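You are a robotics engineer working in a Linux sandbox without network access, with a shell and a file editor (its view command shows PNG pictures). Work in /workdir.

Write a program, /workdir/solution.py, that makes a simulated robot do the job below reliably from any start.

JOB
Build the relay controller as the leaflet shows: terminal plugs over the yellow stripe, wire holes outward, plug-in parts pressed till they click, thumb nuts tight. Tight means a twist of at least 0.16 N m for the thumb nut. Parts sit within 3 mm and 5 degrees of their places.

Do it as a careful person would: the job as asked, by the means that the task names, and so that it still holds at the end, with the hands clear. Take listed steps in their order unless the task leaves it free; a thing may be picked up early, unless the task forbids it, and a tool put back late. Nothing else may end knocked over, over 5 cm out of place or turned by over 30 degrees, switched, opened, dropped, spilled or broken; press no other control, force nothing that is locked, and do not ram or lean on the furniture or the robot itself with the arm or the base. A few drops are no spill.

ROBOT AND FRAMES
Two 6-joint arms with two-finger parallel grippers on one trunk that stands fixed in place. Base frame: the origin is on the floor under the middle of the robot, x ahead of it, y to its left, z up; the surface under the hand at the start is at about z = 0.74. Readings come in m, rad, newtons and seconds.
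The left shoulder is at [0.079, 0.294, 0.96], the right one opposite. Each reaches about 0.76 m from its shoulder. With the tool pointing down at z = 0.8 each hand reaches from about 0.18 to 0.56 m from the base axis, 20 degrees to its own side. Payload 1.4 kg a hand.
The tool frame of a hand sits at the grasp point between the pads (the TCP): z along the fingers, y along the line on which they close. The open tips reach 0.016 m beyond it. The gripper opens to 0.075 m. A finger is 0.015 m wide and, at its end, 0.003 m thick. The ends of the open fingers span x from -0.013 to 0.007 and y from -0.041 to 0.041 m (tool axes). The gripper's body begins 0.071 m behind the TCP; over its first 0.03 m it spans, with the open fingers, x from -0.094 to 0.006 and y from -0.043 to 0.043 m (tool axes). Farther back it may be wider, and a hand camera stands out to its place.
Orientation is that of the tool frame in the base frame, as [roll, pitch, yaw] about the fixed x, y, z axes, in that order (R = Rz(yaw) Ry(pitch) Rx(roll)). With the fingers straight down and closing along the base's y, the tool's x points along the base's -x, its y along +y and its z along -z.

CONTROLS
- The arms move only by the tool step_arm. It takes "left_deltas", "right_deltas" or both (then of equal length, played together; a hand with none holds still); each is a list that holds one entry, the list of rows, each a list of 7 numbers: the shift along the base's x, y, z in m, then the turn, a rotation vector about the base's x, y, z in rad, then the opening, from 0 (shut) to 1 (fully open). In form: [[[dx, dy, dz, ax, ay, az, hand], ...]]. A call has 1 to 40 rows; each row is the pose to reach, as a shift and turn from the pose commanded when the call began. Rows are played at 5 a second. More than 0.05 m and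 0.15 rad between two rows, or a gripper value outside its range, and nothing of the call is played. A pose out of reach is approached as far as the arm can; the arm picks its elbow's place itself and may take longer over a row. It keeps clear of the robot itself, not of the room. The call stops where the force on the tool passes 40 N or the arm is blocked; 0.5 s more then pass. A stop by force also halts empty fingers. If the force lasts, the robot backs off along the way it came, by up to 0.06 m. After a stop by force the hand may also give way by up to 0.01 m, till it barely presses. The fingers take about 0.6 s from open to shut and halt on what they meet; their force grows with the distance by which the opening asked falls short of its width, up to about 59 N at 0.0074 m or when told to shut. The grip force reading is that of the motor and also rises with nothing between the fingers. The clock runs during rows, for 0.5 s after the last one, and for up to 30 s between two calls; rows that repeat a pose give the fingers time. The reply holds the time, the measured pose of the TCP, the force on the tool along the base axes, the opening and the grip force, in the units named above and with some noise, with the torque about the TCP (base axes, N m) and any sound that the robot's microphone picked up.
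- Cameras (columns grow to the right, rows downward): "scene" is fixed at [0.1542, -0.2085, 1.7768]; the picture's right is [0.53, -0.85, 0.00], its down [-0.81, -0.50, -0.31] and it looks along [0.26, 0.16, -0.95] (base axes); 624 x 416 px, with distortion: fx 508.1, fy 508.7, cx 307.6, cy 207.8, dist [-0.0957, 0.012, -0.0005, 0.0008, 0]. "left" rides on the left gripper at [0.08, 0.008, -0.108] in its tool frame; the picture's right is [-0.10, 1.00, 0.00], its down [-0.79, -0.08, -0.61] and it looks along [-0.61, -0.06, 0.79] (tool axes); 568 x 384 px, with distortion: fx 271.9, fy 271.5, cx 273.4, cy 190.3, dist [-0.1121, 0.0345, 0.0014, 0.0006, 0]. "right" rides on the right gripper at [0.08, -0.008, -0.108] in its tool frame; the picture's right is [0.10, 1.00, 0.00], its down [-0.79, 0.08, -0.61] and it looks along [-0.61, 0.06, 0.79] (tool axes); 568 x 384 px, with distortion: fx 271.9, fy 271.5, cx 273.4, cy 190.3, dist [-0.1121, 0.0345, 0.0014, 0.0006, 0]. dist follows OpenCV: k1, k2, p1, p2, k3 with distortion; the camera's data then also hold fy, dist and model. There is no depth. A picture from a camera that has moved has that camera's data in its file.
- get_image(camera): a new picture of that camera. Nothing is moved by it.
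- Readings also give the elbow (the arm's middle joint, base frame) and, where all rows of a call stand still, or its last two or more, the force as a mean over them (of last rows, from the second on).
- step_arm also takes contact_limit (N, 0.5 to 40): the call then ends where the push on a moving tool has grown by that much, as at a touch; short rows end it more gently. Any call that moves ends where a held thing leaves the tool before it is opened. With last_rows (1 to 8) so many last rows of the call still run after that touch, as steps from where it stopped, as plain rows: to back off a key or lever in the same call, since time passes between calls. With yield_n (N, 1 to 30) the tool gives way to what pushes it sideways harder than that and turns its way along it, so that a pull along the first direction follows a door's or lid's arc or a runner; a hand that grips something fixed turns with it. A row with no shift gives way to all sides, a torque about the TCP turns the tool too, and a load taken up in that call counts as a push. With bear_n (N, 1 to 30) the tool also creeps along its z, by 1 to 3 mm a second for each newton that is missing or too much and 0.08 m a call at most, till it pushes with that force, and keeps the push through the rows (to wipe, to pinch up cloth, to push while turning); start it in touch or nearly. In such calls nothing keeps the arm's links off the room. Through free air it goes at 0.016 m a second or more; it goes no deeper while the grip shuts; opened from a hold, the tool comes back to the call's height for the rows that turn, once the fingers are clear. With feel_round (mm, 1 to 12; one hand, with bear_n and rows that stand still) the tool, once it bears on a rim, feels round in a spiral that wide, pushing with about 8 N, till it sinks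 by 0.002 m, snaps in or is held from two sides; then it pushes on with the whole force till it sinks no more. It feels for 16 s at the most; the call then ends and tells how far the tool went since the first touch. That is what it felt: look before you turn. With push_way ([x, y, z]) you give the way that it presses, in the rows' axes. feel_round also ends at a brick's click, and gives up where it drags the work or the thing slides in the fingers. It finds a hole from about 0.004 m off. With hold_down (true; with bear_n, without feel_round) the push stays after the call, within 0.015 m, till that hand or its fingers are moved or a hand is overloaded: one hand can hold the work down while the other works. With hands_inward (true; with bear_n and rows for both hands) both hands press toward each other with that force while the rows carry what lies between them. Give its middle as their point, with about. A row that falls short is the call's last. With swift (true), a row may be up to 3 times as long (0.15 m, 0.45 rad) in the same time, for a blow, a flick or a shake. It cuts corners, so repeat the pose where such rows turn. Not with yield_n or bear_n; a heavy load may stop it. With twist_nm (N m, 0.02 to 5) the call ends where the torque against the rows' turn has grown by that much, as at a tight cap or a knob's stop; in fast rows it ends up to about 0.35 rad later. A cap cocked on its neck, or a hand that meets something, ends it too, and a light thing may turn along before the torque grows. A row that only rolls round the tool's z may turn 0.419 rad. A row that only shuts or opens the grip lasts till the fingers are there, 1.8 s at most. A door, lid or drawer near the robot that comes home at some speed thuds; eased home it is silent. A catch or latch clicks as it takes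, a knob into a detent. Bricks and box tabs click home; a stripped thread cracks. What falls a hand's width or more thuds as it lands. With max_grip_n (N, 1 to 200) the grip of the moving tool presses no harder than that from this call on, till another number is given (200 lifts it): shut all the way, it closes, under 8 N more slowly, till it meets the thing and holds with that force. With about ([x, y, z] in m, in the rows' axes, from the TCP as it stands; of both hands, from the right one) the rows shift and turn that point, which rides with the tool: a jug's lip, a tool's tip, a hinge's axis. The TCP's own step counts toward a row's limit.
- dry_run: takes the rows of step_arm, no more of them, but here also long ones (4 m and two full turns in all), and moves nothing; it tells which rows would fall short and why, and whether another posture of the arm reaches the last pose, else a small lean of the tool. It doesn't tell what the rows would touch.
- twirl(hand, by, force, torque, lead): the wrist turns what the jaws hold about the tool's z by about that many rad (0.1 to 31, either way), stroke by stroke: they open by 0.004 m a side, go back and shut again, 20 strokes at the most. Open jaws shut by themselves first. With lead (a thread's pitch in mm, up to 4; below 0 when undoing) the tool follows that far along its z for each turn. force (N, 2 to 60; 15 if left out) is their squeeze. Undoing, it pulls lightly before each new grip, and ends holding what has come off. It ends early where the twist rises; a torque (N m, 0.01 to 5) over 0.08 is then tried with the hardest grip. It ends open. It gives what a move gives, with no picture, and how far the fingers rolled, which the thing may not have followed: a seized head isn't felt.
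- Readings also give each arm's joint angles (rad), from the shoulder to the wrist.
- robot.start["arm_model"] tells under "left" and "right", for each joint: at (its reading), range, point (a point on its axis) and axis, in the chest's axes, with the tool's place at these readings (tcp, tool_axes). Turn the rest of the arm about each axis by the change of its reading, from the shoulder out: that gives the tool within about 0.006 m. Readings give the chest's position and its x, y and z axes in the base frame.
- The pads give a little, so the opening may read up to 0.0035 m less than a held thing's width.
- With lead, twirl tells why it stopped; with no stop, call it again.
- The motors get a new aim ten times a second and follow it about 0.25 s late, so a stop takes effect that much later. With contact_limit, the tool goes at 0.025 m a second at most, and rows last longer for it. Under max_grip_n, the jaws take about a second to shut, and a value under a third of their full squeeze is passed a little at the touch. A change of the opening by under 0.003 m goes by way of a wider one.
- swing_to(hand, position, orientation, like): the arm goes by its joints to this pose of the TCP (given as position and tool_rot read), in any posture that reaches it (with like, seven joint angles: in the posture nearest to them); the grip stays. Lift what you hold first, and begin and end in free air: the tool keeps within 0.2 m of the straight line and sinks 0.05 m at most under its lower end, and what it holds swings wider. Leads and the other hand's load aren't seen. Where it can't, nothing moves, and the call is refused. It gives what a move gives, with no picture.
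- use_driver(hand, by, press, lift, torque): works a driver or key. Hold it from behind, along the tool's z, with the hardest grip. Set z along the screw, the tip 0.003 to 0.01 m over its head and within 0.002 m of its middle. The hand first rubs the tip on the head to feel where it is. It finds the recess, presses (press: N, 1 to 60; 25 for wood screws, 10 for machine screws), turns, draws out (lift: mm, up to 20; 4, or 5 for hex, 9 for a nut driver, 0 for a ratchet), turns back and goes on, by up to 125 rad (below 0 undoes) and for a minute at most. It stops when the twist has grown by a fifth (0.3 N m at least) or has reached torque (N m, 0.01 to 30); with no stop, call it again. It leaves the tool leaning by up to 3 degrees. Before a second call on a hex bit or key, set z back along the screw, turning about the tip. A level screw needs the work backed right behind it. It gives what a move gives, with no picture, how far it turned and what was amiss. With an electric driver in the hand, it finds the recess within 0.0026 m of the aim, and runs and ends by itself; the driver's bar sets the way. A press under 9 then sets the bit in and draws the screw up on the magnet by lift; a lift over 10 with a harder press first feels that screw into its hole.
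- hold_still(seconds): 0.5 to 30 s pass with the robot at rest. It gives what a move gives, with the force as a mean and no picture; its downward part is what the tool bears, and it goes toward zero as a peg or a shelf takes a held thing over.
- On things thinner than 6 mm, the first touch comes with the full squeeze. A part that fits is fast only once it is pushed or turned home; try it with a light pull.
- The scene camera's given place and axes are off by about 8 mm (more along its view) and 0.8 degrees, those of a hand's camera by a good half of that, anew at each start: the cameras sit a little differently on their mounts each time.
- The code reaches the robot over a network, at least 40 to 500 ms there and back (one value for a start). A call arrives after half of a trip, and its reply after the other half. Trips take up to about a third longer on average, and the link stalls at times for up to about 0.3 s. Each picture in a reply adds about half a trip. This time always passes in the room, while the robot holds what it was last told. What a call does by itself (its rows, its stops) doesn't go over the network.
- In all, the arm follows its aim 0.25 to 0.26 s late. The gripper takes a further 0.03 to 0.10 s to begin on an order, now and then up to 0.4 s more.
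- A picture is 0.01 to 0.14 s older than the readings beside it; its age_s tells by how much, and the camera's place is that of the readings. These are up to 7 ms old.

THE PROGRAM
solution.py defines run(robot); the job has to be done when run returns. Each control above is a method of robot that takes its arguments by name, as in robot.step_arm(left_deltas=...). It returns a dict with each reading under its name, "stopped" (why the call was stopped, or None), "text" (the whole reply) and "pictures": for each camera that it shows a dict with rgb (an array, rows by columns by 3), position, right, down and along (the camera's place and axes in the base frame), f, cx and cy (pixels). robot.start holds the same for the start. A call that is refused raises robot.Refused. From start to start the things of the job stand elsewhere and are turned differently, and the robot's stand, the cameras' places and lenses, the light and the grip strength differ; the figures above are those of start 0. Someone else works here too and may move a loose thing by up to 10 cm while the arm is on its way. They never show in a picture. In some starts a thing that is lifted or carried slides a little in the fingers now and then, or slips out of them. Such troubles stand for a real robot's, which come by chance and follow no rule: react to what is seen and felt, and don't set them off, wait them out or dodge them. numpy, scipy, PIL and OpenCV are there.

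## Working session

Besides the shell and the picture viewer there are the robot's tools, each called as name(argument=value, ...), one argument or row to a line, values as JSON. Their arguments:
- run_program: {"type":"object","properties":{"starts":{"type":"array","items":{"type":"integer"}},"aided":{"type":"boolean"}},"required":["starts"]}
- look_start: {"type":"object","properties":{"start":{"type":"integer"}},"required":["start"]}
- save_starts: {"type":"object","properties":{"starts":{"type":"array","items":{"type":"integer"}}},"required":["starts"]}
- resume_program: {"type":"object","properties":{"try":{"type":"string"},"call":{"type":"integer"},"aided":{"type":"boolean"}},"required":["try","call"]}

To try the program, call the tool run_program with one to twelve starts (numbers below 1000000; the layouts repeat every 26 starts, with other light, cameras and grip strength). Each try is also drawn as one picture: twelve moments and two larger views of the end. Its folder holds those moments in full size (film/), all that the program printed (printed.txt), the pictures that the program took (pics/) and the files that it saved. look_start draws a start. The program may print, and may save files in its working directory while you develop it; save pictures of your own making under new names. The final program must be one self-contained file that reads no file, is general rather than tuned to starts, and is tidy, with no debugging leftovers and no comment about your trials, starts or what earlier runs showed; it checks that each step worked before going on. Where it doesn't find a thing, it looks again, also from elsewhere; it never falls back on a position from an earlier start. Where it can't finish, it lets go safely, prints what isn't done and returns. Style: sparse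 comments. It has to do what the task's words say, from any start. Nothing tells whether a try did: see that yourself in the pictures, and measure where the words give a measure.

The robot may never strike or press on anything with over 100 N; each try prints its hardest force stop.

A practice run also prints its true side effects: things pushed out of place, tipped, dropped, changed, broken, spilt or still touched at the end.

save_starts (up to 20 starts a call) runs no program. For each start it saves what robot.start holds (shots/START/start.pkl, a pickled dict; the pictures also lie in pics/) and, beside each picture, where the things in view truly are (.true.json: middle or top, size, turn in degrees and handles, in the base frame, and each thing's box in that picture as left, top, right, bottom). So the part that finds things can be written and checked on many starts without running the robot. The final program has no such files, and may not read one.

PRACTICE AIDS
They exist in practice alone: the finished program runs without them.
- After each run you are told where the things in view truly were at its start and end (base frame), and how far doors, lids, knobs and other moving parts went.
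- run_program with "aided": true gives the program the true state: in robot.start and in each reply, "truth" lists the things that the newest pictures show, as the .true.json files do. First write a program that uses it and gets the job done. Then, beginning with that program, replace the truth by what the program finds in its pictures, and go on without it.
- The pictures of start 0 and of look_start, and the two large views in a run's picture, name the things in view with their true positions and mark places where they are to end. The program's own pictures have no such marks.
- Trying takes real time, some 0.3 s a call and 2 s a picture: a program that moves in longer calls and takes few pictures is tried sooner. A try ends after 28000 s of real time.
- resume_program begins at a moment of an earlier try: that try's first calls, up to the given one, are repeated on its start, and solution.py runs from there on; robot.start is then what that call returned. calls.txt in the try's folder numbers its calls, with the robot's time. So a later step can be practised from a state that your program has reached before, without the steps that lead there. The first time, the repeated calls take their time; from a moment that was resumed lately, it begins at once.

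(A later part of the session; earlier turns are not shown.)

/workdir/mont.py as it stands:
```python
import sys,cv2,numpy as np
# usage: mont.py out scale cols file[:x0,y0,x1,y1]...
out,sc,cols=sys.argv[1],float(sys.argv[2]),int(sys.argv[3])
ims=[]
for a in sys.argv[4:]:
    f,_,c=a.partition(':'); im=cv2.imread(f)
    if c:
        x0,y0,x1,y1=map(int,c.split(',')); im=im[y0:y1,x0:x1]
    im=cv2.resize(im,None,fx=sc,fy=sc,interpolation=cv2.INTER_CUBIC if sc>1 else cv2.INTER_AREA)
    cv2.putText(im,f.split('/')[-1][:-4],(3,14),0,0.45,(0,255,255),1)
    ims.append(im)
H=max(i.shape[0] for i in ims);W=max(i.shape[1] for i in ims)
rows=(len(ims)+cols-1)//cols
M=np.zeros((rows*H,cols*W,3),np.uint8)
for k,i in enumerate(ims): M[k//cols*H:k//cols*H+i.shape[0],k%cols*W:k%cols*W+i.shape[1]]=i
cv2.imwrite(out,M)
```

View /workdir/v/a.png

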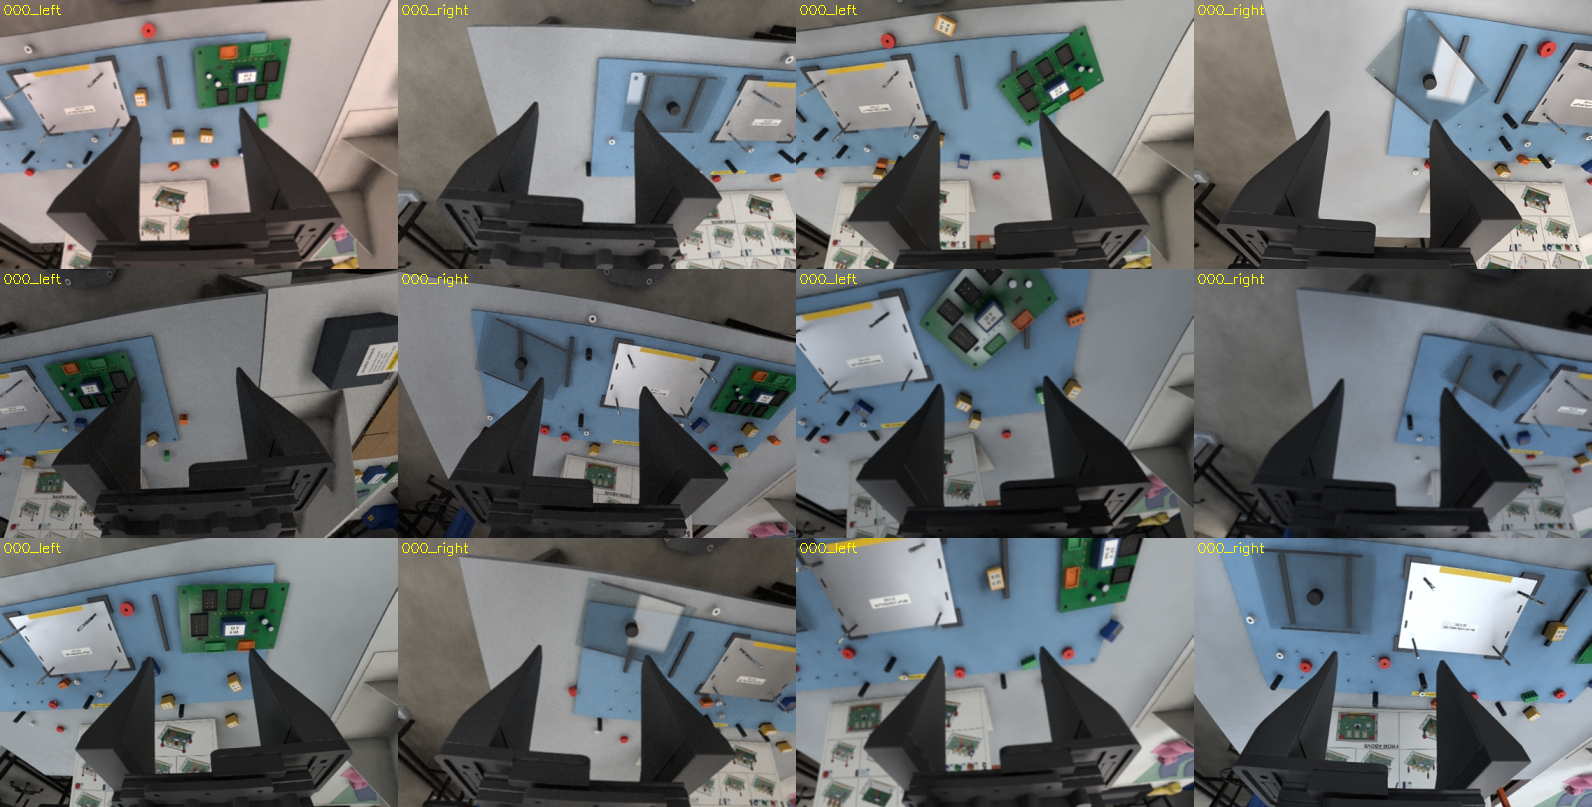

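```bash
cd /workdir; mkdir -p src dev; cat > src/10_kin.py <<'EOF'
"""Assembles the relay controller with two soft-jointed arms, guided by the hand cameras."""
import itertools

import cv2
import numpy as np
from scipy import ndimage
from scipy.optimize import least_squares
from scipy.spatial.transform import Rotation

cv2.setNumThreads(1)

DEG = np.pi / 180
MM = 0.001
EX, EY, EZ = np.eye(3)
HANDS = ("left", "right")
SIDE = {"left": 1.0, "right": -1.0}


# ---------------------------------------------------------------- poses

def pose(R=None, p=None):
    T = np.eye(4)
    if R is not None:
        T[:3, :3] = R
    if p is not None:
        T[:3, 3] = p
    return T


def shift(x, y, z):
    return pose(p=(x, y, z))


def turn(axis, angle):
    """Turns about the x, y or z axis (0, 1, 2) for any array of angles."""
    angle = np.asarray(angle, float)
    T = np.zeros(angle.shape + (4, 4))
    i, j = (axis + 1) % 3, (axis + 2) % 3
    T[..., axis, axis] = T[..., 3, 3] = 1
    T[..., i, i] = T[..., j, j] = np.cos(angle)
    T[..., j, i] = np.sin(angle)
    T[..., i, j] = -np.sin(angle)
    return T


def inv(T):
    out = np.zeros_like(T)
    out[..., :3, :3] = np.swapaxes(T[..., :3, :3], -1, -2)
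    out[..., :3, 3] = -np.einsum("...ji,...j->...i", T[..., :3, :3], T[..., :3, 3])
    out[..., 3, 3] = 1
    return out


def apply(T, points):
    return np.asarray(points) @ T[:3, :3].T + T[:3, 3]


def rotation(vector):
    return cv2.Rodrigues(np.array(vector, float))[0]


def rotvec(R):
    return Rotation.from_matrix(R).as_rotvec()


def nudge(twist):
    return pose(rotation(twist[3:]), twist[:3])


def twist_of(T):
    return np.r_[T[:3, 3], rotvec(T[:3, :3])]


def raised(T, height):
    return shift(0, 0, height) @ T


def blend(A, B, share):
    R = rotation(share * rotvec(B[:3, :3] @ A[:3, :3].T)) @ A[:3, :3]
    return pose(R, A[:3, 3] + share * (B[:3, 3] - A[:3, 3]))


def norm(v):
    return np.linalg.norm(v, axis=-1)


def unit(v):
    return v / (norm(v)[..., None] + 1e-12)


def wrap(angle, period=2 * np.pi):
    return (angle + period / 2) % period - period / 2


# ---------------------------------------------------------------- kinematics

LINKS = np.array([[0.02, 0, 0], [0, 0, 0.264], [0.245, 0, 0.06], [0.074, 0, 0], [0, 0, 0], [0.1663, 0, -0.044]])
JOINT_AXES = (2, 1, 1, 1, 2, 0)
FLANGE = pose([[0, 0, 1], [0, 1, 0], [-1, 0, 0]])
Q_LOW = np.array([-2.5, -1.53, -1.26, -1.535, -1.535, -2.059])
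Q_HIGH = np.array([2.5, 2.05, 1.48, 1.535, 1.535, 2.059])


def shoulder(hand):
    return np.array([0.06, 0.3 * SIDE[hand], 0.96])


def joint_frames(hand, q):
    """The frames just behind each joint, then that of the tool."""
    q = np.asarray(q)
    T, frames = pose(p=shoulder(hand)), []
    for j in range(6):
        T = T @ turn(JOINT_AXES[j], q[..., j])
        frames.append(T)
        T = T @ pose(p=LINKS[j])
    return frames + [T @ FLANGE]


def forward(hand, q):
    return joint_frames(hand, q)[-1]


def inverse(hand, T):
    """Joint angles for tool poses; a pose too far away gives an elbow beyond its limit."""
    R = T[..., :3, :3] @ FLANGE[:3, :3].T
    wrist = T[..., :3, 3] - R @ LINKS[5] - shoulder(hand)
    q1 = np.arctan2(wrist[..., 1], wrist[..., 0])
    R = turn(2, -q1)[..., :3, :3] @ R
    pitch = np.arctan2(-R[..., 2, 0], R[..., 0, 0])
    q5 = np.arcsin(np.clip(R[..., 1, 0], -1, 1))
    q6 = np.arctan2(-R[..., 1, 2], R[..., 1, 1])
    out = norm(wrist[..., :2]) - LINKS[0, 0] - LINKS[3, 0] * np.cos(pitch)
    up = wrist[..., 2] + LINKS[3, 0] * np.sin(pitch)
    a, b = norm(LINKS[1]), norm(LINKS[2])
    bend = np.arccos(np.clip((out ** 2 + up ** 2 - a * a - b * b) / (2 * a * b), -1, 1))
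    q2 = np.arctan2(out, up) - np.arctan2(b * np.sin(bend), a + b * np.cos(bend))
    q3 = bend - np.arctan2(LINKS[2, 0], LINKS[2, 2])
    return np.stack([q1, q2, q3, pitch - q2 - q3, q5, q6], -1)


def joint_margin(q):
    return np.minimum(q - Q_LOW, Q_HIGH - q).min(-1)


def tool_pose(p, yaw=0.0, tilt=0.0):
    """Fingers down, tipped away from the camera by tilt, then turned by yaw."""
    return pose(p=p) @ turn(2, yaw) @ turn(1, np.pi - np.asarray(tilt))

EOF
cat > dev/log.py <<'EOF'


# ---- development logger
import pickle as _pk, time as _tm, os as _os


class _Log:
    def __init__(self, robot):
        self._r = robot; self.start = robot.start; self.Refused = robot.Refused
        self._f = open('log.pkl', 'wb'); self._dump('start', {}, robot.start); self.n = 0; self.last = robot.start; self.t0 = _tm.time(); self.wall = 0
        self.pic = None

    def _dump(self, name, kw, r):
        r = dict(r); r['pictures'] = {c: {k: v for k, v in p.items() if k != 'rgb'} for c, p in r.get('pictures', {}).items()}
        if name == 'get_image':
            fs = sorted((f for f in _os.listdir('pics') if f.endswith(kw['camera'] + '.png')), key=lambda f: int(f.split('_')[0]))
            self.pic = r['file'] = fs[-1] if fs else None
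        _pk.dump((name, kw, r), self._f); self._f.flush()

    def note(self, tag, data):
        _pk.dump(('note', tag, data), self._f); self._f.flush()

    def __getattr__(self, name):
        fn = getattr(self._r, name)

        def call(**kw):
            t = _tm.time(); r = fn(**kw); self.wall += _tm.time() - t; self.n += 1; self.last = r
            self._dump(name, kw, r)
            return r
        return call


_run = run


def run(robot):
    r = _Log(robot)
    print('wall start', _tm.strftime('%H:%M:%S'))
    try:
        _run(r)
    finally:
        print('wall total %.0f in calls %.0f cpu %.0f' % (_tm.time() - r.t0, r.wall, _tm.process_time()))
EOF
cat > dev/e1.py <<'EOF'

class A:
    def __init__(s, robot, h):
        s.r, s.h = robot, h; s.cmd = s.read(robot.start); s.g = 1.0
    def read(s, r):
        return pose(Rotation.from_euler('xyz', r[s.h+'_tool_rot']).as_matrix(), r[s.h+'_position'])
    def go(s, T, g=None, extra=0):
        if g is not None: s.g = g
        q0, q1 = inverse(s.h, s.cmd), inverse(s.h, T)
        for n in range(1, 40):
            Ts = forward(s.h, q0+(q1-q0)*np.linspace(0, 1, n+1)[:, None])
            rows = np.c_[Ts[:, :3, 3]-s.cmd[:3, 3], rotvec(Ts[:, :3, :3]@s.cmd[:3, :3].T)]
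            d = np.diff(rows, axis=0)
            if norm(d[:, :3]).max() < 0.048 and norm(d[:, 3:]).max() < 0.145: break
        else:
            s.go(forward(s.h, (q0+q1)/2)); return s.go(T)
        rows = [[*map(float, w), s.g] for w in rows[1:]]
        rows += [rows[-1]]*extra
        r = s.r.step_arm(**{s.h+'_deltas': [rows]}); s.cmd = T
        s.r.note('cmd', (s.h, T))
        if r['stopped'] or 'reach' in r['text']: print('!!', r['text'])
        return r

def run(robot):
    rng = np.random.default_rng(1)
    arms = {h: A(robot, h) for h in HANDS}
    park = {h: tool_pose([0.27, 0.45*SIDE[h], 0.98], 0.3*SIDE[h]) for h in HANDS}
    for h in HANDS: arms[h].go(park[h])
    robot.get_image(camera='scene')
    for h in HANDS:
        a = arms[h]; S = SIDE[h]
        a.go(tool_pose([0.38, 0.02*S, 0.9], -0.3*S))
        a.go(tool_pose([0.30, 0.02*S, 0.85], -0.3*S))
        for g in (0, 0.17, 0.4, 0.7, 1):
            a.go(a.cmd, g); robot.get_image(camera=h)
        poses = []
        while len(poses) < 22:
            yaw = rng.uniform(-150, 70)*DEG*S; tilt = rng.uniform(-35, 20)*DEG
            T = tool_pose([0, 0, 0], yaw, tilt)@turn(0, rng.uniform(-15, 15)*DEG)
            dist = rng.uniform(0.2, 0.33)
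            ray = T[:3, :3]@np.array([-0.33, 0, 0.944])
            cam = np.array([0.337, 0, 0.75])-ray*dist
            T[:3, 3] = cam-T[:3, :3]@[0.08, 0, -0.108]
            if T[2, 3] > 0.86 and joint_margin(inverse(h, T)) > 0.12: poses.append((yaw*S, T))
        poses.sort(key=lambda t: t[0])
        for i, (_, T) in enumerate(poses):
            a.go(T); robot.get_image(camera=h)
            if i == 12:
                for j in range(6):
                    q = inverse(h, T)
                    for d in (0.004, 0.008, 0.016, 0.03, 0.034, 0.03, 0.022, 0.014, 0.0):
                        a.go(forward(h, q+np.eye(6)[j]*d))
                        if d in (0.034, 0): robot.get_image(camera=h)
        a.go(tool_pose([0.33, 0.15*S, 0.95], 0))
        a.go(park[h])
EOF
cat src/10_kin.py dev/e1.py dev/log.py > solution.py
cat > t2.py <<'EOF'
from solution import *
import pickle
d=pickle.load(open('shots/0/start.pkl','rb'))
for h in HANDS:
    T=pose(Rotation.from_euler('xyz', d[h+'_tool_rot']).as_matrix(), d[h+'_position'])
    q=inverse(h,T);print(q,d[h+'_joint angles'],abs(forward(h,q)-T).max())
    print(np.round(tool_pose([0,0,0],0,.3),2))
    q=np.array([.3,.4,.2,.9,.5,1.2]);print(inverse(h,forward(h,q)))
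EOF
python3 t2.py
```

```text
[-0.30954883  0.27028963  0.01794488  1.28057604 -0.00628648 -0.30596241] [0.309, 0.271, 0.0, 1.588, 1.281, 1.564, 0.305] 2.243006711433293e-16
[[-0.96  0.    0.3   0.  ]
 [ 0.    1.    0.    0.  ]
 [-0.3   0.   -0.96  0.  ]
 [ 0.    0.    0.    1.  ]]
[0.3 0.4 0.2 0.9 0.5 1.2]
[-0.46961066  0.09611643  0.23448648  1.23722034 -0.01036172 -0.466044  ] [-0.469, 0.096, 0.0, 1.805, 1.236, 1.581, -0.466] 2.220446049250313e-16
[[-0.96  0.    0.3   0.  ]
 [ 0.    1.    0.    0.  ]
 [-0.3   0.   -0.96  0.  ]
 [ 0.    0.    0.    1.  ]]
[0.3 0.4 0.2 0.9 0.5 1.2]
```

run_program(
  starts=[0,26,52,78],
)

```text
start 0: the program ran to its end; ended at 187 s after 251 calls; force stops 0; side effects: none; picture: runs/004_start0/film.png
truly, at the start (base frame, m): short spacer middle [0.463, -0.242, 0.754], turned 123.0 degrees; long spacer middle [0.238, -0.048, 0.759], turned -54.0 degrees; short spacer middle [0.499, -0.149, 0.754], turned -11.0 degrees; long spacer middle [0.442, -0.313, 0.767], turned -42.0 degrees; short spacer middle [0.539, -0.111, 0.754], turned 79.0 degrees; long spacer middle [0.243, -0.197, 0.759], turned -44.0 degrees; short spacer middle [0.565, -0.162, 0.746], turned -2.0 degrees; long spacer middle [0.608, -0.339, 0.759], turned -75.0 degrees; main board middle [0.381, 0.374, 0.761], turned 174.0 degrees; clear cover middle [0.332, -0.25, 0.767], turned -90.0 degrees; plug-in relay middle [0.677, 0.229, 0.755], turned 83.0 degrees; plug-in relay middle [0.457, 0.206, 0.763], turned -5.0 degrees; plug-in relay middle [0.574, 0.088, 0.75], turned 0.0 degrees; green terminal plug middle [0.484, 0.078, 0.758], turned -27.0 degrees; orange terminal plug middle [0.533, -0.058, 0.758], turned -33.0 degrees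; processor module middle [0.624, 0.273, 0.749], turned -14.0 degrees
truly, at the end (base frame, m): short spacer middle [0.463, -0.242, 0.754], turned 123.0 degrees; long spacer middle [0.238, -0.048, 0.759], turned -54.0 degrees; short spacer middle [0.499, -0.149, 0.754], turned -11.0 degrees; long spacer middle [0.442, -0.313, 0.767], turned -42.0 degrees; short spacer middle [0.539, -0.111, 0.754], turned 79.0 degrees; long spacer middle [0.243, -0.197, 0.759], turned -44.0 degrees; short spacer middle [0.565, -0.162, 0.746], turned -2.0 degrees; long spacer middle [0.608, -0.339, 0.759], turned -75.0 degrees; main board middle [0.381, 0.374, 0.761], turned 174.0 degrees; clear cover middle [0.332, -0.25, 0.767], turned -90.0 degrees; plug-in relay middle [0.677, 0.229, 0.755], turned 83.0 degrees; plug-in relay middle [0.457, 0.206, 0.763], turned -5.0 degrees; plug-in relay middle [0.574, 0.088, 0.75], turned 0.0 degrees; green terminal plug middle [0.484, 0.078, 0.758], turned -27.0 degrees; orange terminal plug middle [0.533, -0.058, 0.758], turned -33.0 degrees; processor module middle [0.624, 0.273, 0.749], turned -14.0 degrees
wall start 11:25:56
wall total 209 in calls 209 cpu 2

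start 26: the program ran to its end; ended at 176 s after 251 calls; force stops 0; side effects: none; picture: runs/004_start26/film.png
truly, at the start (base frame, m): short spacer middle [0.463, -0.242, 0.754], turned 123.0 degrees; long spacer middle [0.238, -0.048, 0.759], turned -54.0 degrees; short spacer middle [0.499, -0.149, 0.754], turned -11.0 degrees; long spacer middle [0.442, -0.313, 0.767], turned -42.0 degrees; short spacer middle [0.539, -0.111, 0.754], turned 79.0 degrees; long spacer middle [0.243, -0.197, 0.759], turned -44.0 degrees; short spacer middle [0.565, -0.162, 0.746], turned -2.0 degrees; long spacer middle [0.608, -0.339, 0.759], turned -75.0 degrees; main board middle [0.381, 0.374, 0.761], turned 174.0 degrees; clear cover middle [0.332, -0.25, 0.767], turned -90.0 degrees; plug-in relay middle [0.677, 0.229, 0.755], turned 83.0 degrees; plug-in relay middle [0.457, 0.206, 0.763], turned -5.0 degrees; plug-in relay middle [0.574, 0.088, 0.75], turned 0.0 degrees; green terminal plug middle [0.484, 0.078, 0.758], turned -27.0 degrees; orange terminal plug middle [0.533, -0.058, 0.758], turned -33.0 degrees; processor module middle [0.624, 0.273, 0.749], turned -14.0 degrees
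truly, at the end (base frame, m): short spacer middle [0.463, -0.242, 0.754], turned 123.0 degrees; long spacer middle [0.238, -0.048, 0.759], turned -54.0 degrees; short spacer middle [0.499, -0.149, 0.754], turned -11.0 degrees; long spacer middle [0.442, -0.313, 0.767], turned -42.0 degrees; short spacer middle [0.539, -0.111, 0.754], turned 79.0 degrees; long spacer middle [0.243, -0.197, 0.759], turned -44.0 degrees; short spacer middle [0.565, -0.162, 0.746], turned -2.0 degrees; long spacer middle [0.608, -0.339, 0.759], turned -75.0 degrees; main board middle [0.381, 0.374, 0.761], turned 174.0 degrees; clear cover middle [0.332, -0.25, 0.767], turned -90.0 degrees; plug-in relay middle [0.677, 0.229, 0.755], turned 83.0 degrees; plug-in relay middle [0.457, 0.206, 0.763], turned -5.0 degrees; plug-in relay middle [0.574, 0.088, 0.75], turned 0.0 degrees; green terminal plug middle [0.484, 0.078, 0.758], turned -27.0 degrees; orange terminal plug middle [0.533, -0.058, 0.758], turned -33.0 degrees; processor module middle [0.624, 0.273, 0.749], turned -14.0 degrees
wall start 11:25:59
wall total 199 in calls 199 cpu 2

start 52: the program ran to its end; ended at 207 s after 251 calls; force stops 0; side effects: none; picture: runs/004_start52/film.png
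truly, at the start (base frame, m): short spacer middle [0.463, -0.242, 0.754], turned 123.0 degrees; long spacer middle [0.238, -0.048, 0.759], turned -54.0 degrees; short spacer middle [0.499, -0.149, 0.754], turned -10.0 degrees; long spacer middle [0.442, -0.313, 0.767], turned -42.0 degrees; short spacer middle [0.539, -0.111, 0.754], turned 79.0 degrees; long spacer middle [0.243, -0.197, 0.759], turned -44.0 degrees; short spacer middle [0.565, -0.161, 0.746], turned -2.0 degrees; long spacer middle [0.608, -0.338, 0.759], turned -75.0 degrees; main board middle [0.381, 0.374, 0.761], turned 174.0 degrees; clear cover middle [0.332, -0.25, 0.767], turned -90.0 degrees; plug-in relay middle [0.677, 0.229, 0.755], turned 83.0 degrees; plug-in relay middle [0.457, 0.206, 0.763], turned -5.0 degrees; plug-in relay middle [0.574, 0.088, 0.75], turned 0.0 degrees; green terminal plug middle [0.484, 0.078, 0.758], turned -27.0 degrees; orange terminal plug middle [0.533, -0.058, 0.758], turned -33.0 degrees; processor module middle [0.624, 0.273, 0.749], turned -14.0 degrees
truly, at the end (base frame, m): short spacer middle [0.463, -0.242, 0.754], turned 123.0 degrees; long spacer middle [0.238, -0.048, 0.759], turned -54.0 degrees; short spacer middle [0.499, -0.149, 0.754], turned -10.0 degrees; long spacer middle [0.442, -0.313, 0.767], turned -42.0 degrees; short spacer middle [0.539, -0.111, 0.754], turned 79.0 degrees; long spacer middle [0.243, -0.197, 0.759], turned -44.0 degrees; short spacer middle [0.565, -0.161, 0.746], turned -2.0 degrees; main board middle [0.381, 0.374, 0.761], turned 174.0 degrees; clear cover middle [0.332, -0.25, 0.767], turned -90.0 degrees; plug-in relay middle [0.677, 0.229, 0.755], turned 83.0 degrees; plug-in relay middle [0.457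, 0.206, 0.763], turned -5.0 degrees; green terminal plug middle [0.484, 0.078, 0.758], turned -27.0 degrees; orange terminal plug middle [0.533, -0.058, 0.758], turned -33.0 degrees; processor module middle [0.624, 0.273, 0.749], turned -14.0 degrees; thumb nut middle [0.56, 0.242, 0.749], turned -179.0 degrees; thumb nut middle [0.547, 0.138, 0.755], turned 179.0 degrees
wall start 11:25:59
wall total 218 in calls 217 cpu 2

start 78: the program ran to its end; ended at 225 s after 251 calls; force stops 0; side effects: none; picture: runs/004_start78/film.png
truly, at the start (base frame, m): short spacer middle [0.463, -0.242, 0.754], turned 123.0 degrees; long spacer middle [0.238, -0.048, 0.759], turned -54.0 degrees; short spacer middle [0.499, -0.149, 0.754], turned -11.0 degrees; long spacer middle [0.442, -0.313, 0.767], turned -42.0 degrees; short spacer middle [0.539, -0.111, 0.754], turned 79.0 degrees; long spacer middle [0.243, -0.197, 0.759], turned -44.0 degrees; short spacer middle [0.565, -0.162, 0.746], turned -2.0 degrees; long spacer middle [0.608, -0.339, 0.759], turned -75.0 degrees; main board middle [0.381, 0.374, 0.761], turned 174.0 degrees; clear cover middle [0.332, -0.25, 0.767], turned -90.0 degrees; plug-in relay middle [0.677, 0.229, 0.755], turned 83.0 degrees; plug-in relay middle [0.457, 0.206, 0.763], turned -5.0 degrees; plug-in relay middle [0.574, 0.088, 0.75], turned 0.0 degrees; green terminal plug middle [0.484, 0.078, 0.758], turned -27.0 degrees; orange terminal plug middle [0.533, -0.058, 0.758], turned -33.0 degrees; processor module middle [0.624, 0.273, 0.749], turned -14.0 degrees
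truly, at the end (base frame, m): short spacer middle [0.463, -0.242, 0.754], turned 123.0 degrees; long spacer middle [0.238, -0.048, 0.759], turned -54.0 degrees; short spacer middle [0.499, -0.149, 0.754], turned -11.0 degrees; long spacer middle [0.442, -0.313, 0.767], turned -42.0 degrees; short spacer middle [0.539, -0.111, 0.754], turned 79.0 degrees; long spacer middle [0.243, -0.197, 0.759], turned -44.0 degrees; short spacer middle [0.565, -0.162, 0.746], turned -2.0 degrees; long spacer middle [0.608, -0.339, 0.759], turned -75.0 degrees; main board middle [0.381, 0.374, 0.761], turned 174.0 degrees; clear cover middle [0.332, -0.25, 0.767], turned -90.0 degrees; plug-in relay middle [0.677, 0.229, 0.755], turned 83.0 degrees; plug-in relay middle [0.457, 0.206, 0.763], turned -5.0 degrees; plug-in relay middle [0.574, 0.088, 0.75], turned 0.0 degrees; green terminal plug middle [0.484, 0.078, 0.758], turned -27.0 degrees; orange terminal plug middle [0.533, -0.058, 0.758], turned -33.0 degrees; processor module middle [0.624, 0.273, 0.749], turned -14.0 degrees
wall start 11:25:57
wall total 232 in calls 232 cpu 2
```

```bash
cd /workdir; tail -n 3 runs/*/printed.txt | cut -c1-200
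```

```text
==> runs/003_start0/printed.txt <==
pic 1.0844690799713135 dict_keys(['stopped', 'text', 'taken', 'truth', 'pictures'])
{'stopped': None, 'text': 'left hand would fall short: row 1 (row 1: joint 4 at its end (1 is at the shoulder); short by 0.209 m and 0.0 rad; no clear posture reaches the last pose from here)', 'left 
pic 0.8821802139282227 dict_keys(['stopped', 'text', 'taken', 'truth', 'pictures'])

==> runs/004_start0/printed.txt <==
wall start 11:25:56
wall total 209 in calls 209 cpu 2

==> runs/004_start26/printed.txt <==
wall start 11:25:59
wall total 199 in calls 199 cpu 2

==> runs/004_start52/printed.txt <==
wall start 11:25:59
wall total 218 in calls 217 cpu 2

==> runs/004_start78/printed.txt <==
wall start 11:25:57
wall total 232 in calls 232 cpu 2
```

```bash
cd /workdir; cat > dev/util.py <<'EOF'
import pickle,sys,glob,os,json
import numpy as np, cv2
np.set_printoptions(precision=4,suppress=True,linewidth=170)
def load(run):
    out=[]
    with open(f'{run}/log.pkl','rb') as f:
        while True:
            try: out.append(pickle.load(f))
            except Exception: break
    return out
def rgb(run,r): return cv2.imread(f'{run}/pics/{r["file"]}')[:,:,::-1].copy()
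EOF
cat > t2.py <<'EOF'
exec(open('src/10_kin.py').read())
from dev.util import *
def rd(r,h): return pose(Rotation.from_euler('xyz', r[h+'_tool_rot']).as_matrix(), r[h+'_position'])
for s in (0,26,52,78):
  L=load(f'runs/004_start{s}'); rows={h:[] for h in HANDS}
  for i,(n,kw,r) in enumerate(L):
    if n=='note':
        h,T=r; rr=L[i-1][2]; rows[h].append((inverse(h,T),inverse(h,rd(rr,h)),np.r_[rr[h+'_ft_force'],rr[h+'_moment']]))
  for h in HANDS:
    R=np.array(rows[h]); big=np.abs(np.diff(R[:,0],axis=0)).max(1)>0.1
    e=(R[1:,0]-R[1:,1])[big]; sg=np.sign(np.diff(R[:,0],axis=0))[big]
    print(s,h,'mrad +',np.round([1e3*np.median(e[sg[:,j]>0,j]) for j in range(6)],1),'-',np.round([1e3*np.median(e[sg[:,j]<0,j]) for j in range(6)],1),'sd',np.round(1e3*np.std(e*sg,0),1))
    if s==26 and h=='left':
        k=20
        for i in range(k,k+55): 
            j=(i-k-1)//9
            print(j,np.round(1e3*(R[i,0]-R[k,0])[j]),np.round(1e3*(R[i,1]-R[k,0]),1),R[i,2])
EOF
python3 t2.py
```

```text
0 left mrad + [ 5.7 16.9  6.3  9.   6.7  9.1] - [ -5.7 -11.5 -17.6  -5.5  -8.1  -7.9] sd [2.4 5.8 8.8 5.2 3.3 2.9]
0 right mrad + [ 5.1 13.5  7.8 11.6  7.3  6.3] - [ -5.5 -14.3 -13.   -6.4  -6.1  -5.8] sd [2.6 5.1 8.3 6.5 2.6 3.7]
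26 left mrad + [ 5.6 13.6 11.   5.2  5.1  7.6] - [ -4.2 -14.5 -12.3  -8.2  -7.7  -5.3] sd [3.9 3.7 7.2 6.  3.5 3.7]
-1 0.0 [  4.2 -10.7  16.9 -11.8   2.6   4.3] [-3.4   4.9  -2.5  -0.03 -0.04 -0.08]
0 4.0 [  4.8 -11.6  17.8 -11.    1.9   4.8] [-2.5   2.7  -1.2   0.   -0.01 -0.03]
0 8.0 [  7.  -10.   15.2  -7.1   2.8   2.8] [-2.6   3.3  -2.2  -0.05 -0.08 -0.03]
0 16.0 [ 9.  -9.2 14.1 -5.6  4.4  2.8] [-2.2   0.9  -1.   -0.06 -0.02 -0.03]
0 30.0 [22.4 -7.9  6.3 -1.9  4.1  1.4] [-2.8   1.5   0.    0.01 -0.05 -0.04]
0 34.0 [27.3 -6.9  4.3 -1.3  1.6  3.3] [-5.8   5.2  -3.1  -0.05 -0.05  0.04]
0 30.0 [27.7 -4.5 -1.   3.7  3.2 -0.4] [-3.5   3.8  -2.5  -0.02 -0.07 -0.01]
0 22.0 [24.  -3.5 -3.6  5.2  3.3 -1.1] [-1.9   1.7  -0.3  -0.03 -0.02 -0.06]
0 14.0 [16.8 -4.2 -2.7  5.   3.4 -1.4] [-0.4   0.9   1.    0.05  0.05 -0.06]
0 -0.0 [ 4.1 -5.3 -1.1  3.3  1.5 -0. ] [0.6  1.1  0.7  0.03 0.03 0.05]
1 4.0 [ 3.7 -5.3 -0.6  3.   1.7 -1.4] [-1.2   1.7  -0.1  -0.02  0.   -0.05]
1 8.0 [ 3.7 -5.2 -0.7  3.   1.6 -0.4] [0.5  0.8  1.2  0.02 0.   0.  ]
1 16.0 [ 1.4  9.6 -0.1  2.5  2.4 -1.7] [ 0.7   0.   -0.3  -0.01 -0.06 -0.03]
1 30.0 [ 1.4 24.  -1.1  2.2  1.8 -0.7] [-3.4   3.9  -1.8   0.02 -0.06  0.01]
1 34.0 [ 1.9 24.4 -1.3  2.   1.9 -2.2] [ 1.8  -0.1   0.6   0.04  0.01  0.02]
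1 30.0 [ 2.6 24.4 -0.9  1.5  1.9 -1.4] [-2.7   3.1   0.    0.01 -0.01  0.07]
1 22.0 [ 2.  23.   0.1  0.3  3.1 -2. ] [ 0.6   1.   -1.2  -0.03 -0.04 -0.01]
1 14.0 [ 1.  22.  -0.6 -0.8  2.4 -0.8] [ 4.1  -3.9   0.9   0.05  0.06  0.01]
1 0.0 [ 2.3 10.1 -0.4 -1.3  2.3 -0.7] [ 4.4  -4.5   1.7   0.04 -0.03  0.03]
2 4.0 [ 3.6  3.6  9.  -2.5  1.3 -1.5] [-0.5  -0.3   0.4  -0.02  0.01  0.01]
2 8.0 [ 0.7  4.2  9.3 -2.2  3.  -2.4] [ 1.4  -1.1   0.6  -0.02  0.   -0.04]
2 16.0 [ 2.2  3.1 21.3 -6.   2.8 -1.4] [-0.6   0.9  -0.6  -0.02  0.02  0.01]
2 30.0 [ 0.8  3.9 22.7 -3.3  3.  -1.1] [ 1.4  -0.8   0.1  -0.02 -0.03 -0.04]
2 34.0 [ 2.9  1.6 32.1 -4.6  2.4  0.5] [ 4.5  -3.5   2.   -0.02  0.03  0.  ]
2 30.0 [ 2.2  4.7 29.7 -0.8  1.9 -0.4] [-0.4   2.2  -1.4  -0.01 -0.04  0.03]
2 22.0 [ 2.4  4.9 29.  -0.3  1.9 -0.2] [ 0.5   0.6  -0.5   0.02  0.04 -0.03]
2 14.0 [ 3.6  3.3 19.8  3.5  0.6 -0.6] [ 0.4  -1.   -0.4   0.04  0.    0.03]
2 0.0 [ 1.5  3.5  9.2  3.7  1.8 -2. ] [-2.7   2.6  -2.6  -0.02  0.02  0.03]
3 4.0 [ 0.2  3.1  8.9  3.6  2.3 -1.2] [ 1.1  -0.8  -1.5   0.02 -0.04 -0.03]
3 8.0 [ 0.9  3.7  8.1  4.6  1.9 -2.6] [ 1.5  -1.   -0.9   0.03 -0.01 -0.02]
3 16.0 [ 0.4  2.9  9.4 12.7  1.9 -1.7] [ 0.7   0.7  -0.8   0.02 -0.04 -0.05]
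3 30.0 [ 0.3  4.8  7.6 21.3  2.1 -2.3] [-1.6   2.4  -1.9  -0.05 -0.04 -0.02]
3 34.0 [ 1.   2.5  9.5 24.4  2.6 -1.8] [ 0.4  -0.9  -0.9  -0.01 -0.02  0.01]
3 30.0 [ 1.   2.5  9.5 24.4  2.6 -1.8] [ 0.4   0.   -0.4  -0.03 -0.04 -0.01]
3 22.0 [ 0.6  3.1  8.7 24.6  2.6 -2.2] [-2.    2.2  -2.7   0.03  0.    0.01]
3 14.0 [ 1.6  2.9  5.5 18.   2.  -0.6] [ 0.3   0.8  -0.8   0.02  0.03  0.03]
3 0.0 [ 1.5  4.   2.3 14.6  1.2 -2.3] [-1.7   2.4  -1.7   0.05  0.01 -0.01]
4 4.0 [-0.1  2.2  4.  12.7  3.7 -1.7] [-1.    2.6  -1.8   0.02  0.05 -0.01]
4 8.0 [ 1.   5.1 -0.6 12.5  2.7 -2.5] [-1.5   1.5  -0.9   0.    0.02 -0.01]
4 16.0 [ 1.3  3.7  2.  10.2  8.2 -2. ] [-1.2   1.4  -0.8   0.    0.04  0.02]
4 30.0 [ 0.6  3.6  1.4 10.6 25.5 -2.3] [-0.9   1.6  -1.5   0.    0.04  0.  ]
4 34.0 [ 1.5  4.3  0.4 10.8 25.3 -1.4] [-0.4   0.5  -1.5  -0.01  0.04  0.03]
4 30.0 [ 0.8  4.4  0.3 10.9 25.4 -2.1] [-0.2   2.3  -1.2   0.03  0.07  0.06]
4 22.0 [ 0.2  3.7  1.   9.8 23.9 -2.6] [-1.1   1.3  -1.8  -0.03  0.    0.  ]
4 14.0 [ 0.5  2.8  1.5  5.7 20.8 -2.1] [ 0.1   0.1  -0.6   0.07  0.01 -0.01]
4 -0.0 [ 0.4  3.3  1.4  4.9  7.5 -0.5] [-1.8   2.1  -1.2   0.05 -0.04  0.02]
5 4.0 [ 0.5  2.5  2.3  3.1  8.6 -0.2] [-0.5  -0.7   0.7   0.03 -0.01 -0.02]
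5 8.0 [ 0.5  2.5  2.3  3.1  8.6 -0.2] [ 0.    1.4  -0.5   0.05  0.02  0.03]
5 16.0 [ 1.   4.6 -0.4  5.6  7.1  9.1] [-1.3   0.8  -0.2   0.04 -0.03  0.06]
5 30.0 [ 2.5  4.2 -0.6  4.7  3.6 22.4] [-2.1   2.1  -1.4   0.01 -0.03  0.06]
5 34.0 [ 2.5  4.2 -0.6  4.7  3.6 22.4] [-1.2  -0.1  -0.1   0.02 -0.04  0.09]
5 30.0 [ 2.7  4.4 -1.3  5.1  3.5 22.6] [-1.2   0.1  -1.    0.03 -0.04  0.03]
5 22.0 [ 3.3  3.5 -0.3  4.1  2.  21.3] [-0.2   0.3  -1.3   0.06 -0.08 -0.01]
5 14.0 [ 2.7  3.4  0.2  3.6  2.  21.7] [-0.9   1.1  -1.2   0.03 -0.09  0.  ]
5 0.0 [ 1.1  3.5 -0.3  3.3  2.3  7.3] [-1.9   1.9  -0.4   0.01 -0.02 -0.03]
26 right mrad + [3.2 9.  8.9 5.6 8.1 6.7] - [ -6.9 -15.   -8.5  -4.   -7.2  -6. ] sd [4.4 5.7 8.2 4.8 3.1 5.1]
52 left mrad + [ 3.7 13.3  8.2 10.2  5.8  4.8] - [ -6.  -14.6 -14.6  -5.7  -7.8  -9. ] sd [3.7 4.  8.1 6.6 3.3 3.8]
52 right mrad + [ 3.4 12.6  8.4  8.   5.6  7. ] - [ -4.3 -14.6  -8.2  -3.7  -8.   -6.9] sd [3.5 5.5 9.6 6.8 3.1 3.8]
78 left mrad + [ 5.1 12.5  3.   7.7  8.1  8.2] - [-5.8 -8.3 -9.3 -2.7 -7.3 -8.7] sd [ 3.7  6.7 10.7  6.3  3.3  4.2]
78 right mrad + [ 4.4 10.6 10.6  3.5  7.2  6.7] - [ -5.6 -14.1  -4.1  -8.6  -9.5  -6.2] sd [ 3.2  6.8 11.2  7.4  2.6  3.8]
```

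```bash
cd /workdir; cat > t2.py <<'EOF'
exec(open('src/10_kin.py').read())
from dev.util import *
def rd(r,h): return pose(Rotation.from_euler('xyz', r[h+'_tool_rot']).as_matrix(), r[h+'_position'])
def jq(r,h):
    a=np.array(r[h+'_joint angles']);S=SIDE[h]
    return np.array([-S*a[0],a[1],a[3]-np.pi/2,a[4],S*(a[5]-np.pi/2),-S*a[6]])
for s in (26,):
  L=load(f'runs/004_start{s}'); k=0; C=[];D=[]
  for i,(n,kw,r) in enumerate(L):
    if n=='note' and r[0]=='left':
        h,T=r; rr=L[i-1][2]; k+=1
        D.append(twist_of(inv(forward(h,jq(rr,h)))@rd(rr,h)))
        if 20<k<50: print(np.round(1e3*inverse(h,T),1),np.round(1e3*jq(rr,h)),np.round(1e3*(inverse(h,rd(rr,h))-jq(rr,h)),1),rr['chest position'])
    if n=='get_image' and kw['camera']=='left':
        c=r['pictures']['left']; C.append(twist_of(inv(rd(rr,'left'))@pose(np.c_[c['right'],c['down'],c['along']],c['position'])))
  print(np.mean(C,0),1e3*np.std(C,0));print(1e3*np.mean(D,0),1e3*np.std(D,0))
  print(np.round(1e3*(np.array(C)-np.median(C,0))[:16],1))
EOF
python3 t2.py
```

```text
[-823.3  349.    -3.3 1080.5   26.8 -593.4] [-820.  339.   14. 1068.   29. -590.] [ 0.9 -0.7 -0.6  0.7  0.2  0.9] [0.0, -0.0, 0.96]
[-819.3  349.    -3.3 1080.5   26.8 -593.4] [-819.  337.   14. 1070.   29. -588.] [ 0.5  0.4  0.3 -0.4 -0.5 -0.6] [0.0, -0.0, 0.96]
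[-815.3  349.    -3.3 1080.5   26.8 -593.4] [-817.  340.   10. 1073.   29. -590.] [ 0.7 -1.   1.7  0.4  0.4 -0.6] [0.0, -0.0, 0.96]
[-807.3  349.    -3.3 1080.5   26.8 -593.4] [-813.  340.   10. 1075.   29. -590.] [-1.3 -0.3  0.6 -0.1  2.  -0.6] [0.0, -0.0, 0.96]
[-793.3  349.    -3.3 1080.5   26.8 -593.4] [-801.  340.    3. 1079.   31. -593.] [ 0.1  1.  -0.2 -0.4 -0.3  1. ] [0.0, -0.0, 0.96]
[-789.3  349.    -3.3 1080.5   26.8 -593.4] [-796.  342.    0. 1080.   29. -592.] [ 0.   0.1  0.9 -0.8 -0.8  1.9] [0.0, -0.0, 0.96]
[-793.3  349.    -3.3 1080.5   26.8 -593.4] [-796.  346.   -5. 1086.   29. -593.] [ 0.4 -1.5  0.5 -1.8  0.8 -0.8] [0.0, -0.0, 0.96]
[-801.3  349.    -3.3 1080.5   26.8 -593.4] [-799.  344.   -5. 1084.   29. -593.] [-0.3  1.5 -2.1  1.8  0.9 -1.5] [0.0, -0.0, 0.96]
[-809.3  349.    -3.3 1080.5   26.8 -593.4] [-806.  344.   -5. 1084.   29. -595.] [-0.6  0.8 -1.2  1.5  1.   0.2] [0.0, -0.0, 0.96]
[-823.3  349.    -3.3 1080.5   26.8 -593.4] [-820.  344.   -5. 1084.   29. -593.] [ 0.8 -0.3  0.4 -0.1 -0.9 -0.4] [0.0, -0.0, 0.96]
[-823.3  353.    -3.3 1080.5   26.8 -593.4] [-820.  344.   -5. 1084.   28. -595.] [ 0.4 -0.3  0.9 -0.5  0.3  0.2] [0.0, -0.0, 0.96]
[-823.3  357.    -3.3 1080.5   26.8 -593.4] [-820.  344.   -5. 1084.   28. -595.] [ 0.4 -0.2  0.8 -0.5  0.2  1.2] [0.0, -0.0, 0.96]
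[-823.3  365.    -3.3 1080.5   26.8 -593.4] [-822.  360.   -5. 1084.   29. -595.] [ 0.1 -1.4  1.4 -1.  -0.  -0.1] [0.0, -0.0, 0.96]
[-823.3  379.    -3.3 1080.5   26.8 -593.4] [-822.  374.   -5. 1084.   28. -595.] [ 0.1 -1.1  0.4 -1.3  0.4  0.9] [0.0, -0.0, 0.96]
[-823.3  383.    -3.3 1080.5   26.8 -593.4] [-822.  372.   -5. 1082.   29. -595.] [ 0.6  1.4  0.2  0.5 -0.5 -0.6] [0.0, -0.0, 0.96]
[-823.3  379.    -3.3 1080.5   26.8 -593.4] [-820.  374.   -5. 1082.   29. -595.] [-0.7 -0.6  0.6  0.1 -0.5  0.2] [0.0, -0.0, 0.96]
[-823.3  371.    -3.3 1080.5   26.8 -593.4] [-820.  372.   -5. 1082.   29. -595.] [-1.4 -0.   1.6 -1.2  0.7 -0.4] [0.0, -0.0, 0.96]
[-823.3  363.    -3.3 1080.5   26.8 -593.4] [-822.  372.   -4. 1080.   28. -593.] [-0.3 -1.  -0.1 -0.3  1.  -1.2] [0.0, -0.0, 0.96]
[-823.3  349.    -3.3 1080.5   26.8 -593.4] [-820.  360.   -4. 1080.   28. -595.] [-1.  -0.9  0.1 -0.8  0.9  0.9] [0.0, -0.0, 0.96]
[-823.3  349.     0.7 1080.5   26.8 -593.4] [-820.  354.    5. 1079.   28. -595.] [ 0.3 -1.4  0.5 -1.  -0.2  0.1] [0.0, -0.0, 0.96]
[-823.3  349.     4.7 1080.5   26.8 -593.4] [-822.  353.    7. 1079.   29. -595.] [-0.6  0.2 -1.2 -0.7  0.6 -0.8] [0.0, -0.0, 0.96]
[-823.3  349.    12.7 1080.5   26.8 -593.4] [-820.  353.   17. 1075.   29. -595.] [-1.1 -0.9  0.8 -0.5  0.4  0.2] [0.0, -0.0, 0.96]
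[-823.3  349.    26.7 1080.5   26.8 -593.4] [-822.  353.   19. 1077.   29. -595.] [-0.5 -0.1  0.2  0.3  0.6  0.5] [0.0, -0.0, 0.96]
[-823.3  349.    30.7 1080.5   26.8 -593.4] [-820.  353.   28. 1077.   29. -595.] [-0.4 -2.4  0.6 -1.  -0.   2.1] [0.0, -0.0, 0.96]
[-823.3  349.    26.7 1080.5   26.8 -593.4] [-822.  353.   26. 1080.   29. -595.] [ 0.9  0.6  0.2 -0.3 -0.5  1.1] [0.0, -0.0, 0.96]
[-823.3  349.    18.7 1080.5   26.8 -593.4] [-820.  353.   26. 1080.   28. -595.] [-0.9  0.9 -0.5  0.2  0.5  1.3] [0.0, -0.0, 0.96]
[-823.3  349.    10.7 1080.5   26.8 -593.4] [-820.  353.   16. 1084.   28. -595.] [ 0.3 -0.7  0.3  0.  -0.8  1. ] [0.0, -0.0, 0.96]
[-823.3  349.    -3.3 1080.5   26.8 -593.4] [-822.  353.    5. 1084.   28. -595.] [ 0.2 -0.5  0.7  0.3  0.4 -0.4] [0.0, -0.0, 0.96]
[-823.3  349.    -3.3 1084.5   26.8 -593.4] [-822.  353.    5. 1084.   28. -595.] [-1.1 -0.9  0.4  0.1  0.8  0.3] [0.0, -0.0, 0.96]
[ 0.0805  0.0075 -0.1086 -0.4965 -0.5473  1.6011] [0.3825 0.474  0.2275 0.9998 1.0933 0.9301]
[ 0.0329  0.037  -0.0504 -0.0621 -0.1297  0.1378] [0.2624 0.2251 0.2142 0.9098 1.0831 0.9533]
[[ 0.1 -0.  -0.   0.5 -0.2 -0. ]
 [ 0.1 -0.1 -0.1  0.6 -0.4  0.4]
 [ 0.1  0.  -0.1  0.6 -0.5  0.5]
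 [ 0.1 -0.2 -0.1  0.2  0.1 -1.3]
 [ 0.  -0.1 -0.   0.1 -0.  -1.3]
 [-1.3 -0.4 -0.4 -2.   0.2  2. ]
 [-0.7 -0.3  0.4 -2.8 -1.7 -1.4]
 [-0.8 -0.5 -0.1 -0.9 -0.   0.4]
 [-1.2 -0.5  0.6 -2.  -0.9 -0.6]
 [-0.9 -0.7  0.   0.3  0.5  0.7]
 [-0.6 -0.4 -0.1 -0.5 -0.4 -0.4]
 [-0.7 -0.4 -0.4  1.2  0.6  0.9]
 [-0.3 -0.6  0.2 -1.5 -0.1 -0.8]
 [-0.4  0.1  0.1  0.2 -1.1  0.4]
 [ 0.   0.1 -0.3 -2.1  0.3 -0.4]
 [ 0.   0.1 -0.3 -1.6  0.9 -2. ]]
```

```bash
cd /workdir; P=runs/004_start26/pics; ls $P/*left.png | tr '\n' ' ' | sed "s#$P/##g"; F=($(ls $P/*left.png)); python3 mont.py v/a.png 1.6 2 ${F[1]} ${F[3]} ${F[7]} ${F[16]}
```

```text
000_left.png 008_left.png 010_left.png 012_left.png 014_left.png 016_left.png 019_left.png 021_left.png 023_left.png 025_left.png 028_left.png 030_left.png 032_left.png 034_left.png 036_left.png 039_left.png 041_left.png 043_left.png 045_left.png 052_left.png 058_left.png 064_left.png 070_left.png 077_left.png 082_left.png 089_left.png 095_left.png 101_left.png 107_left.png 114_left.png 119_left.png 121_left.png 124_left.png 126_left.png 128_left.png 130_left.png 133_left.png 135_left.png 137_left.png 139_left.png 
```

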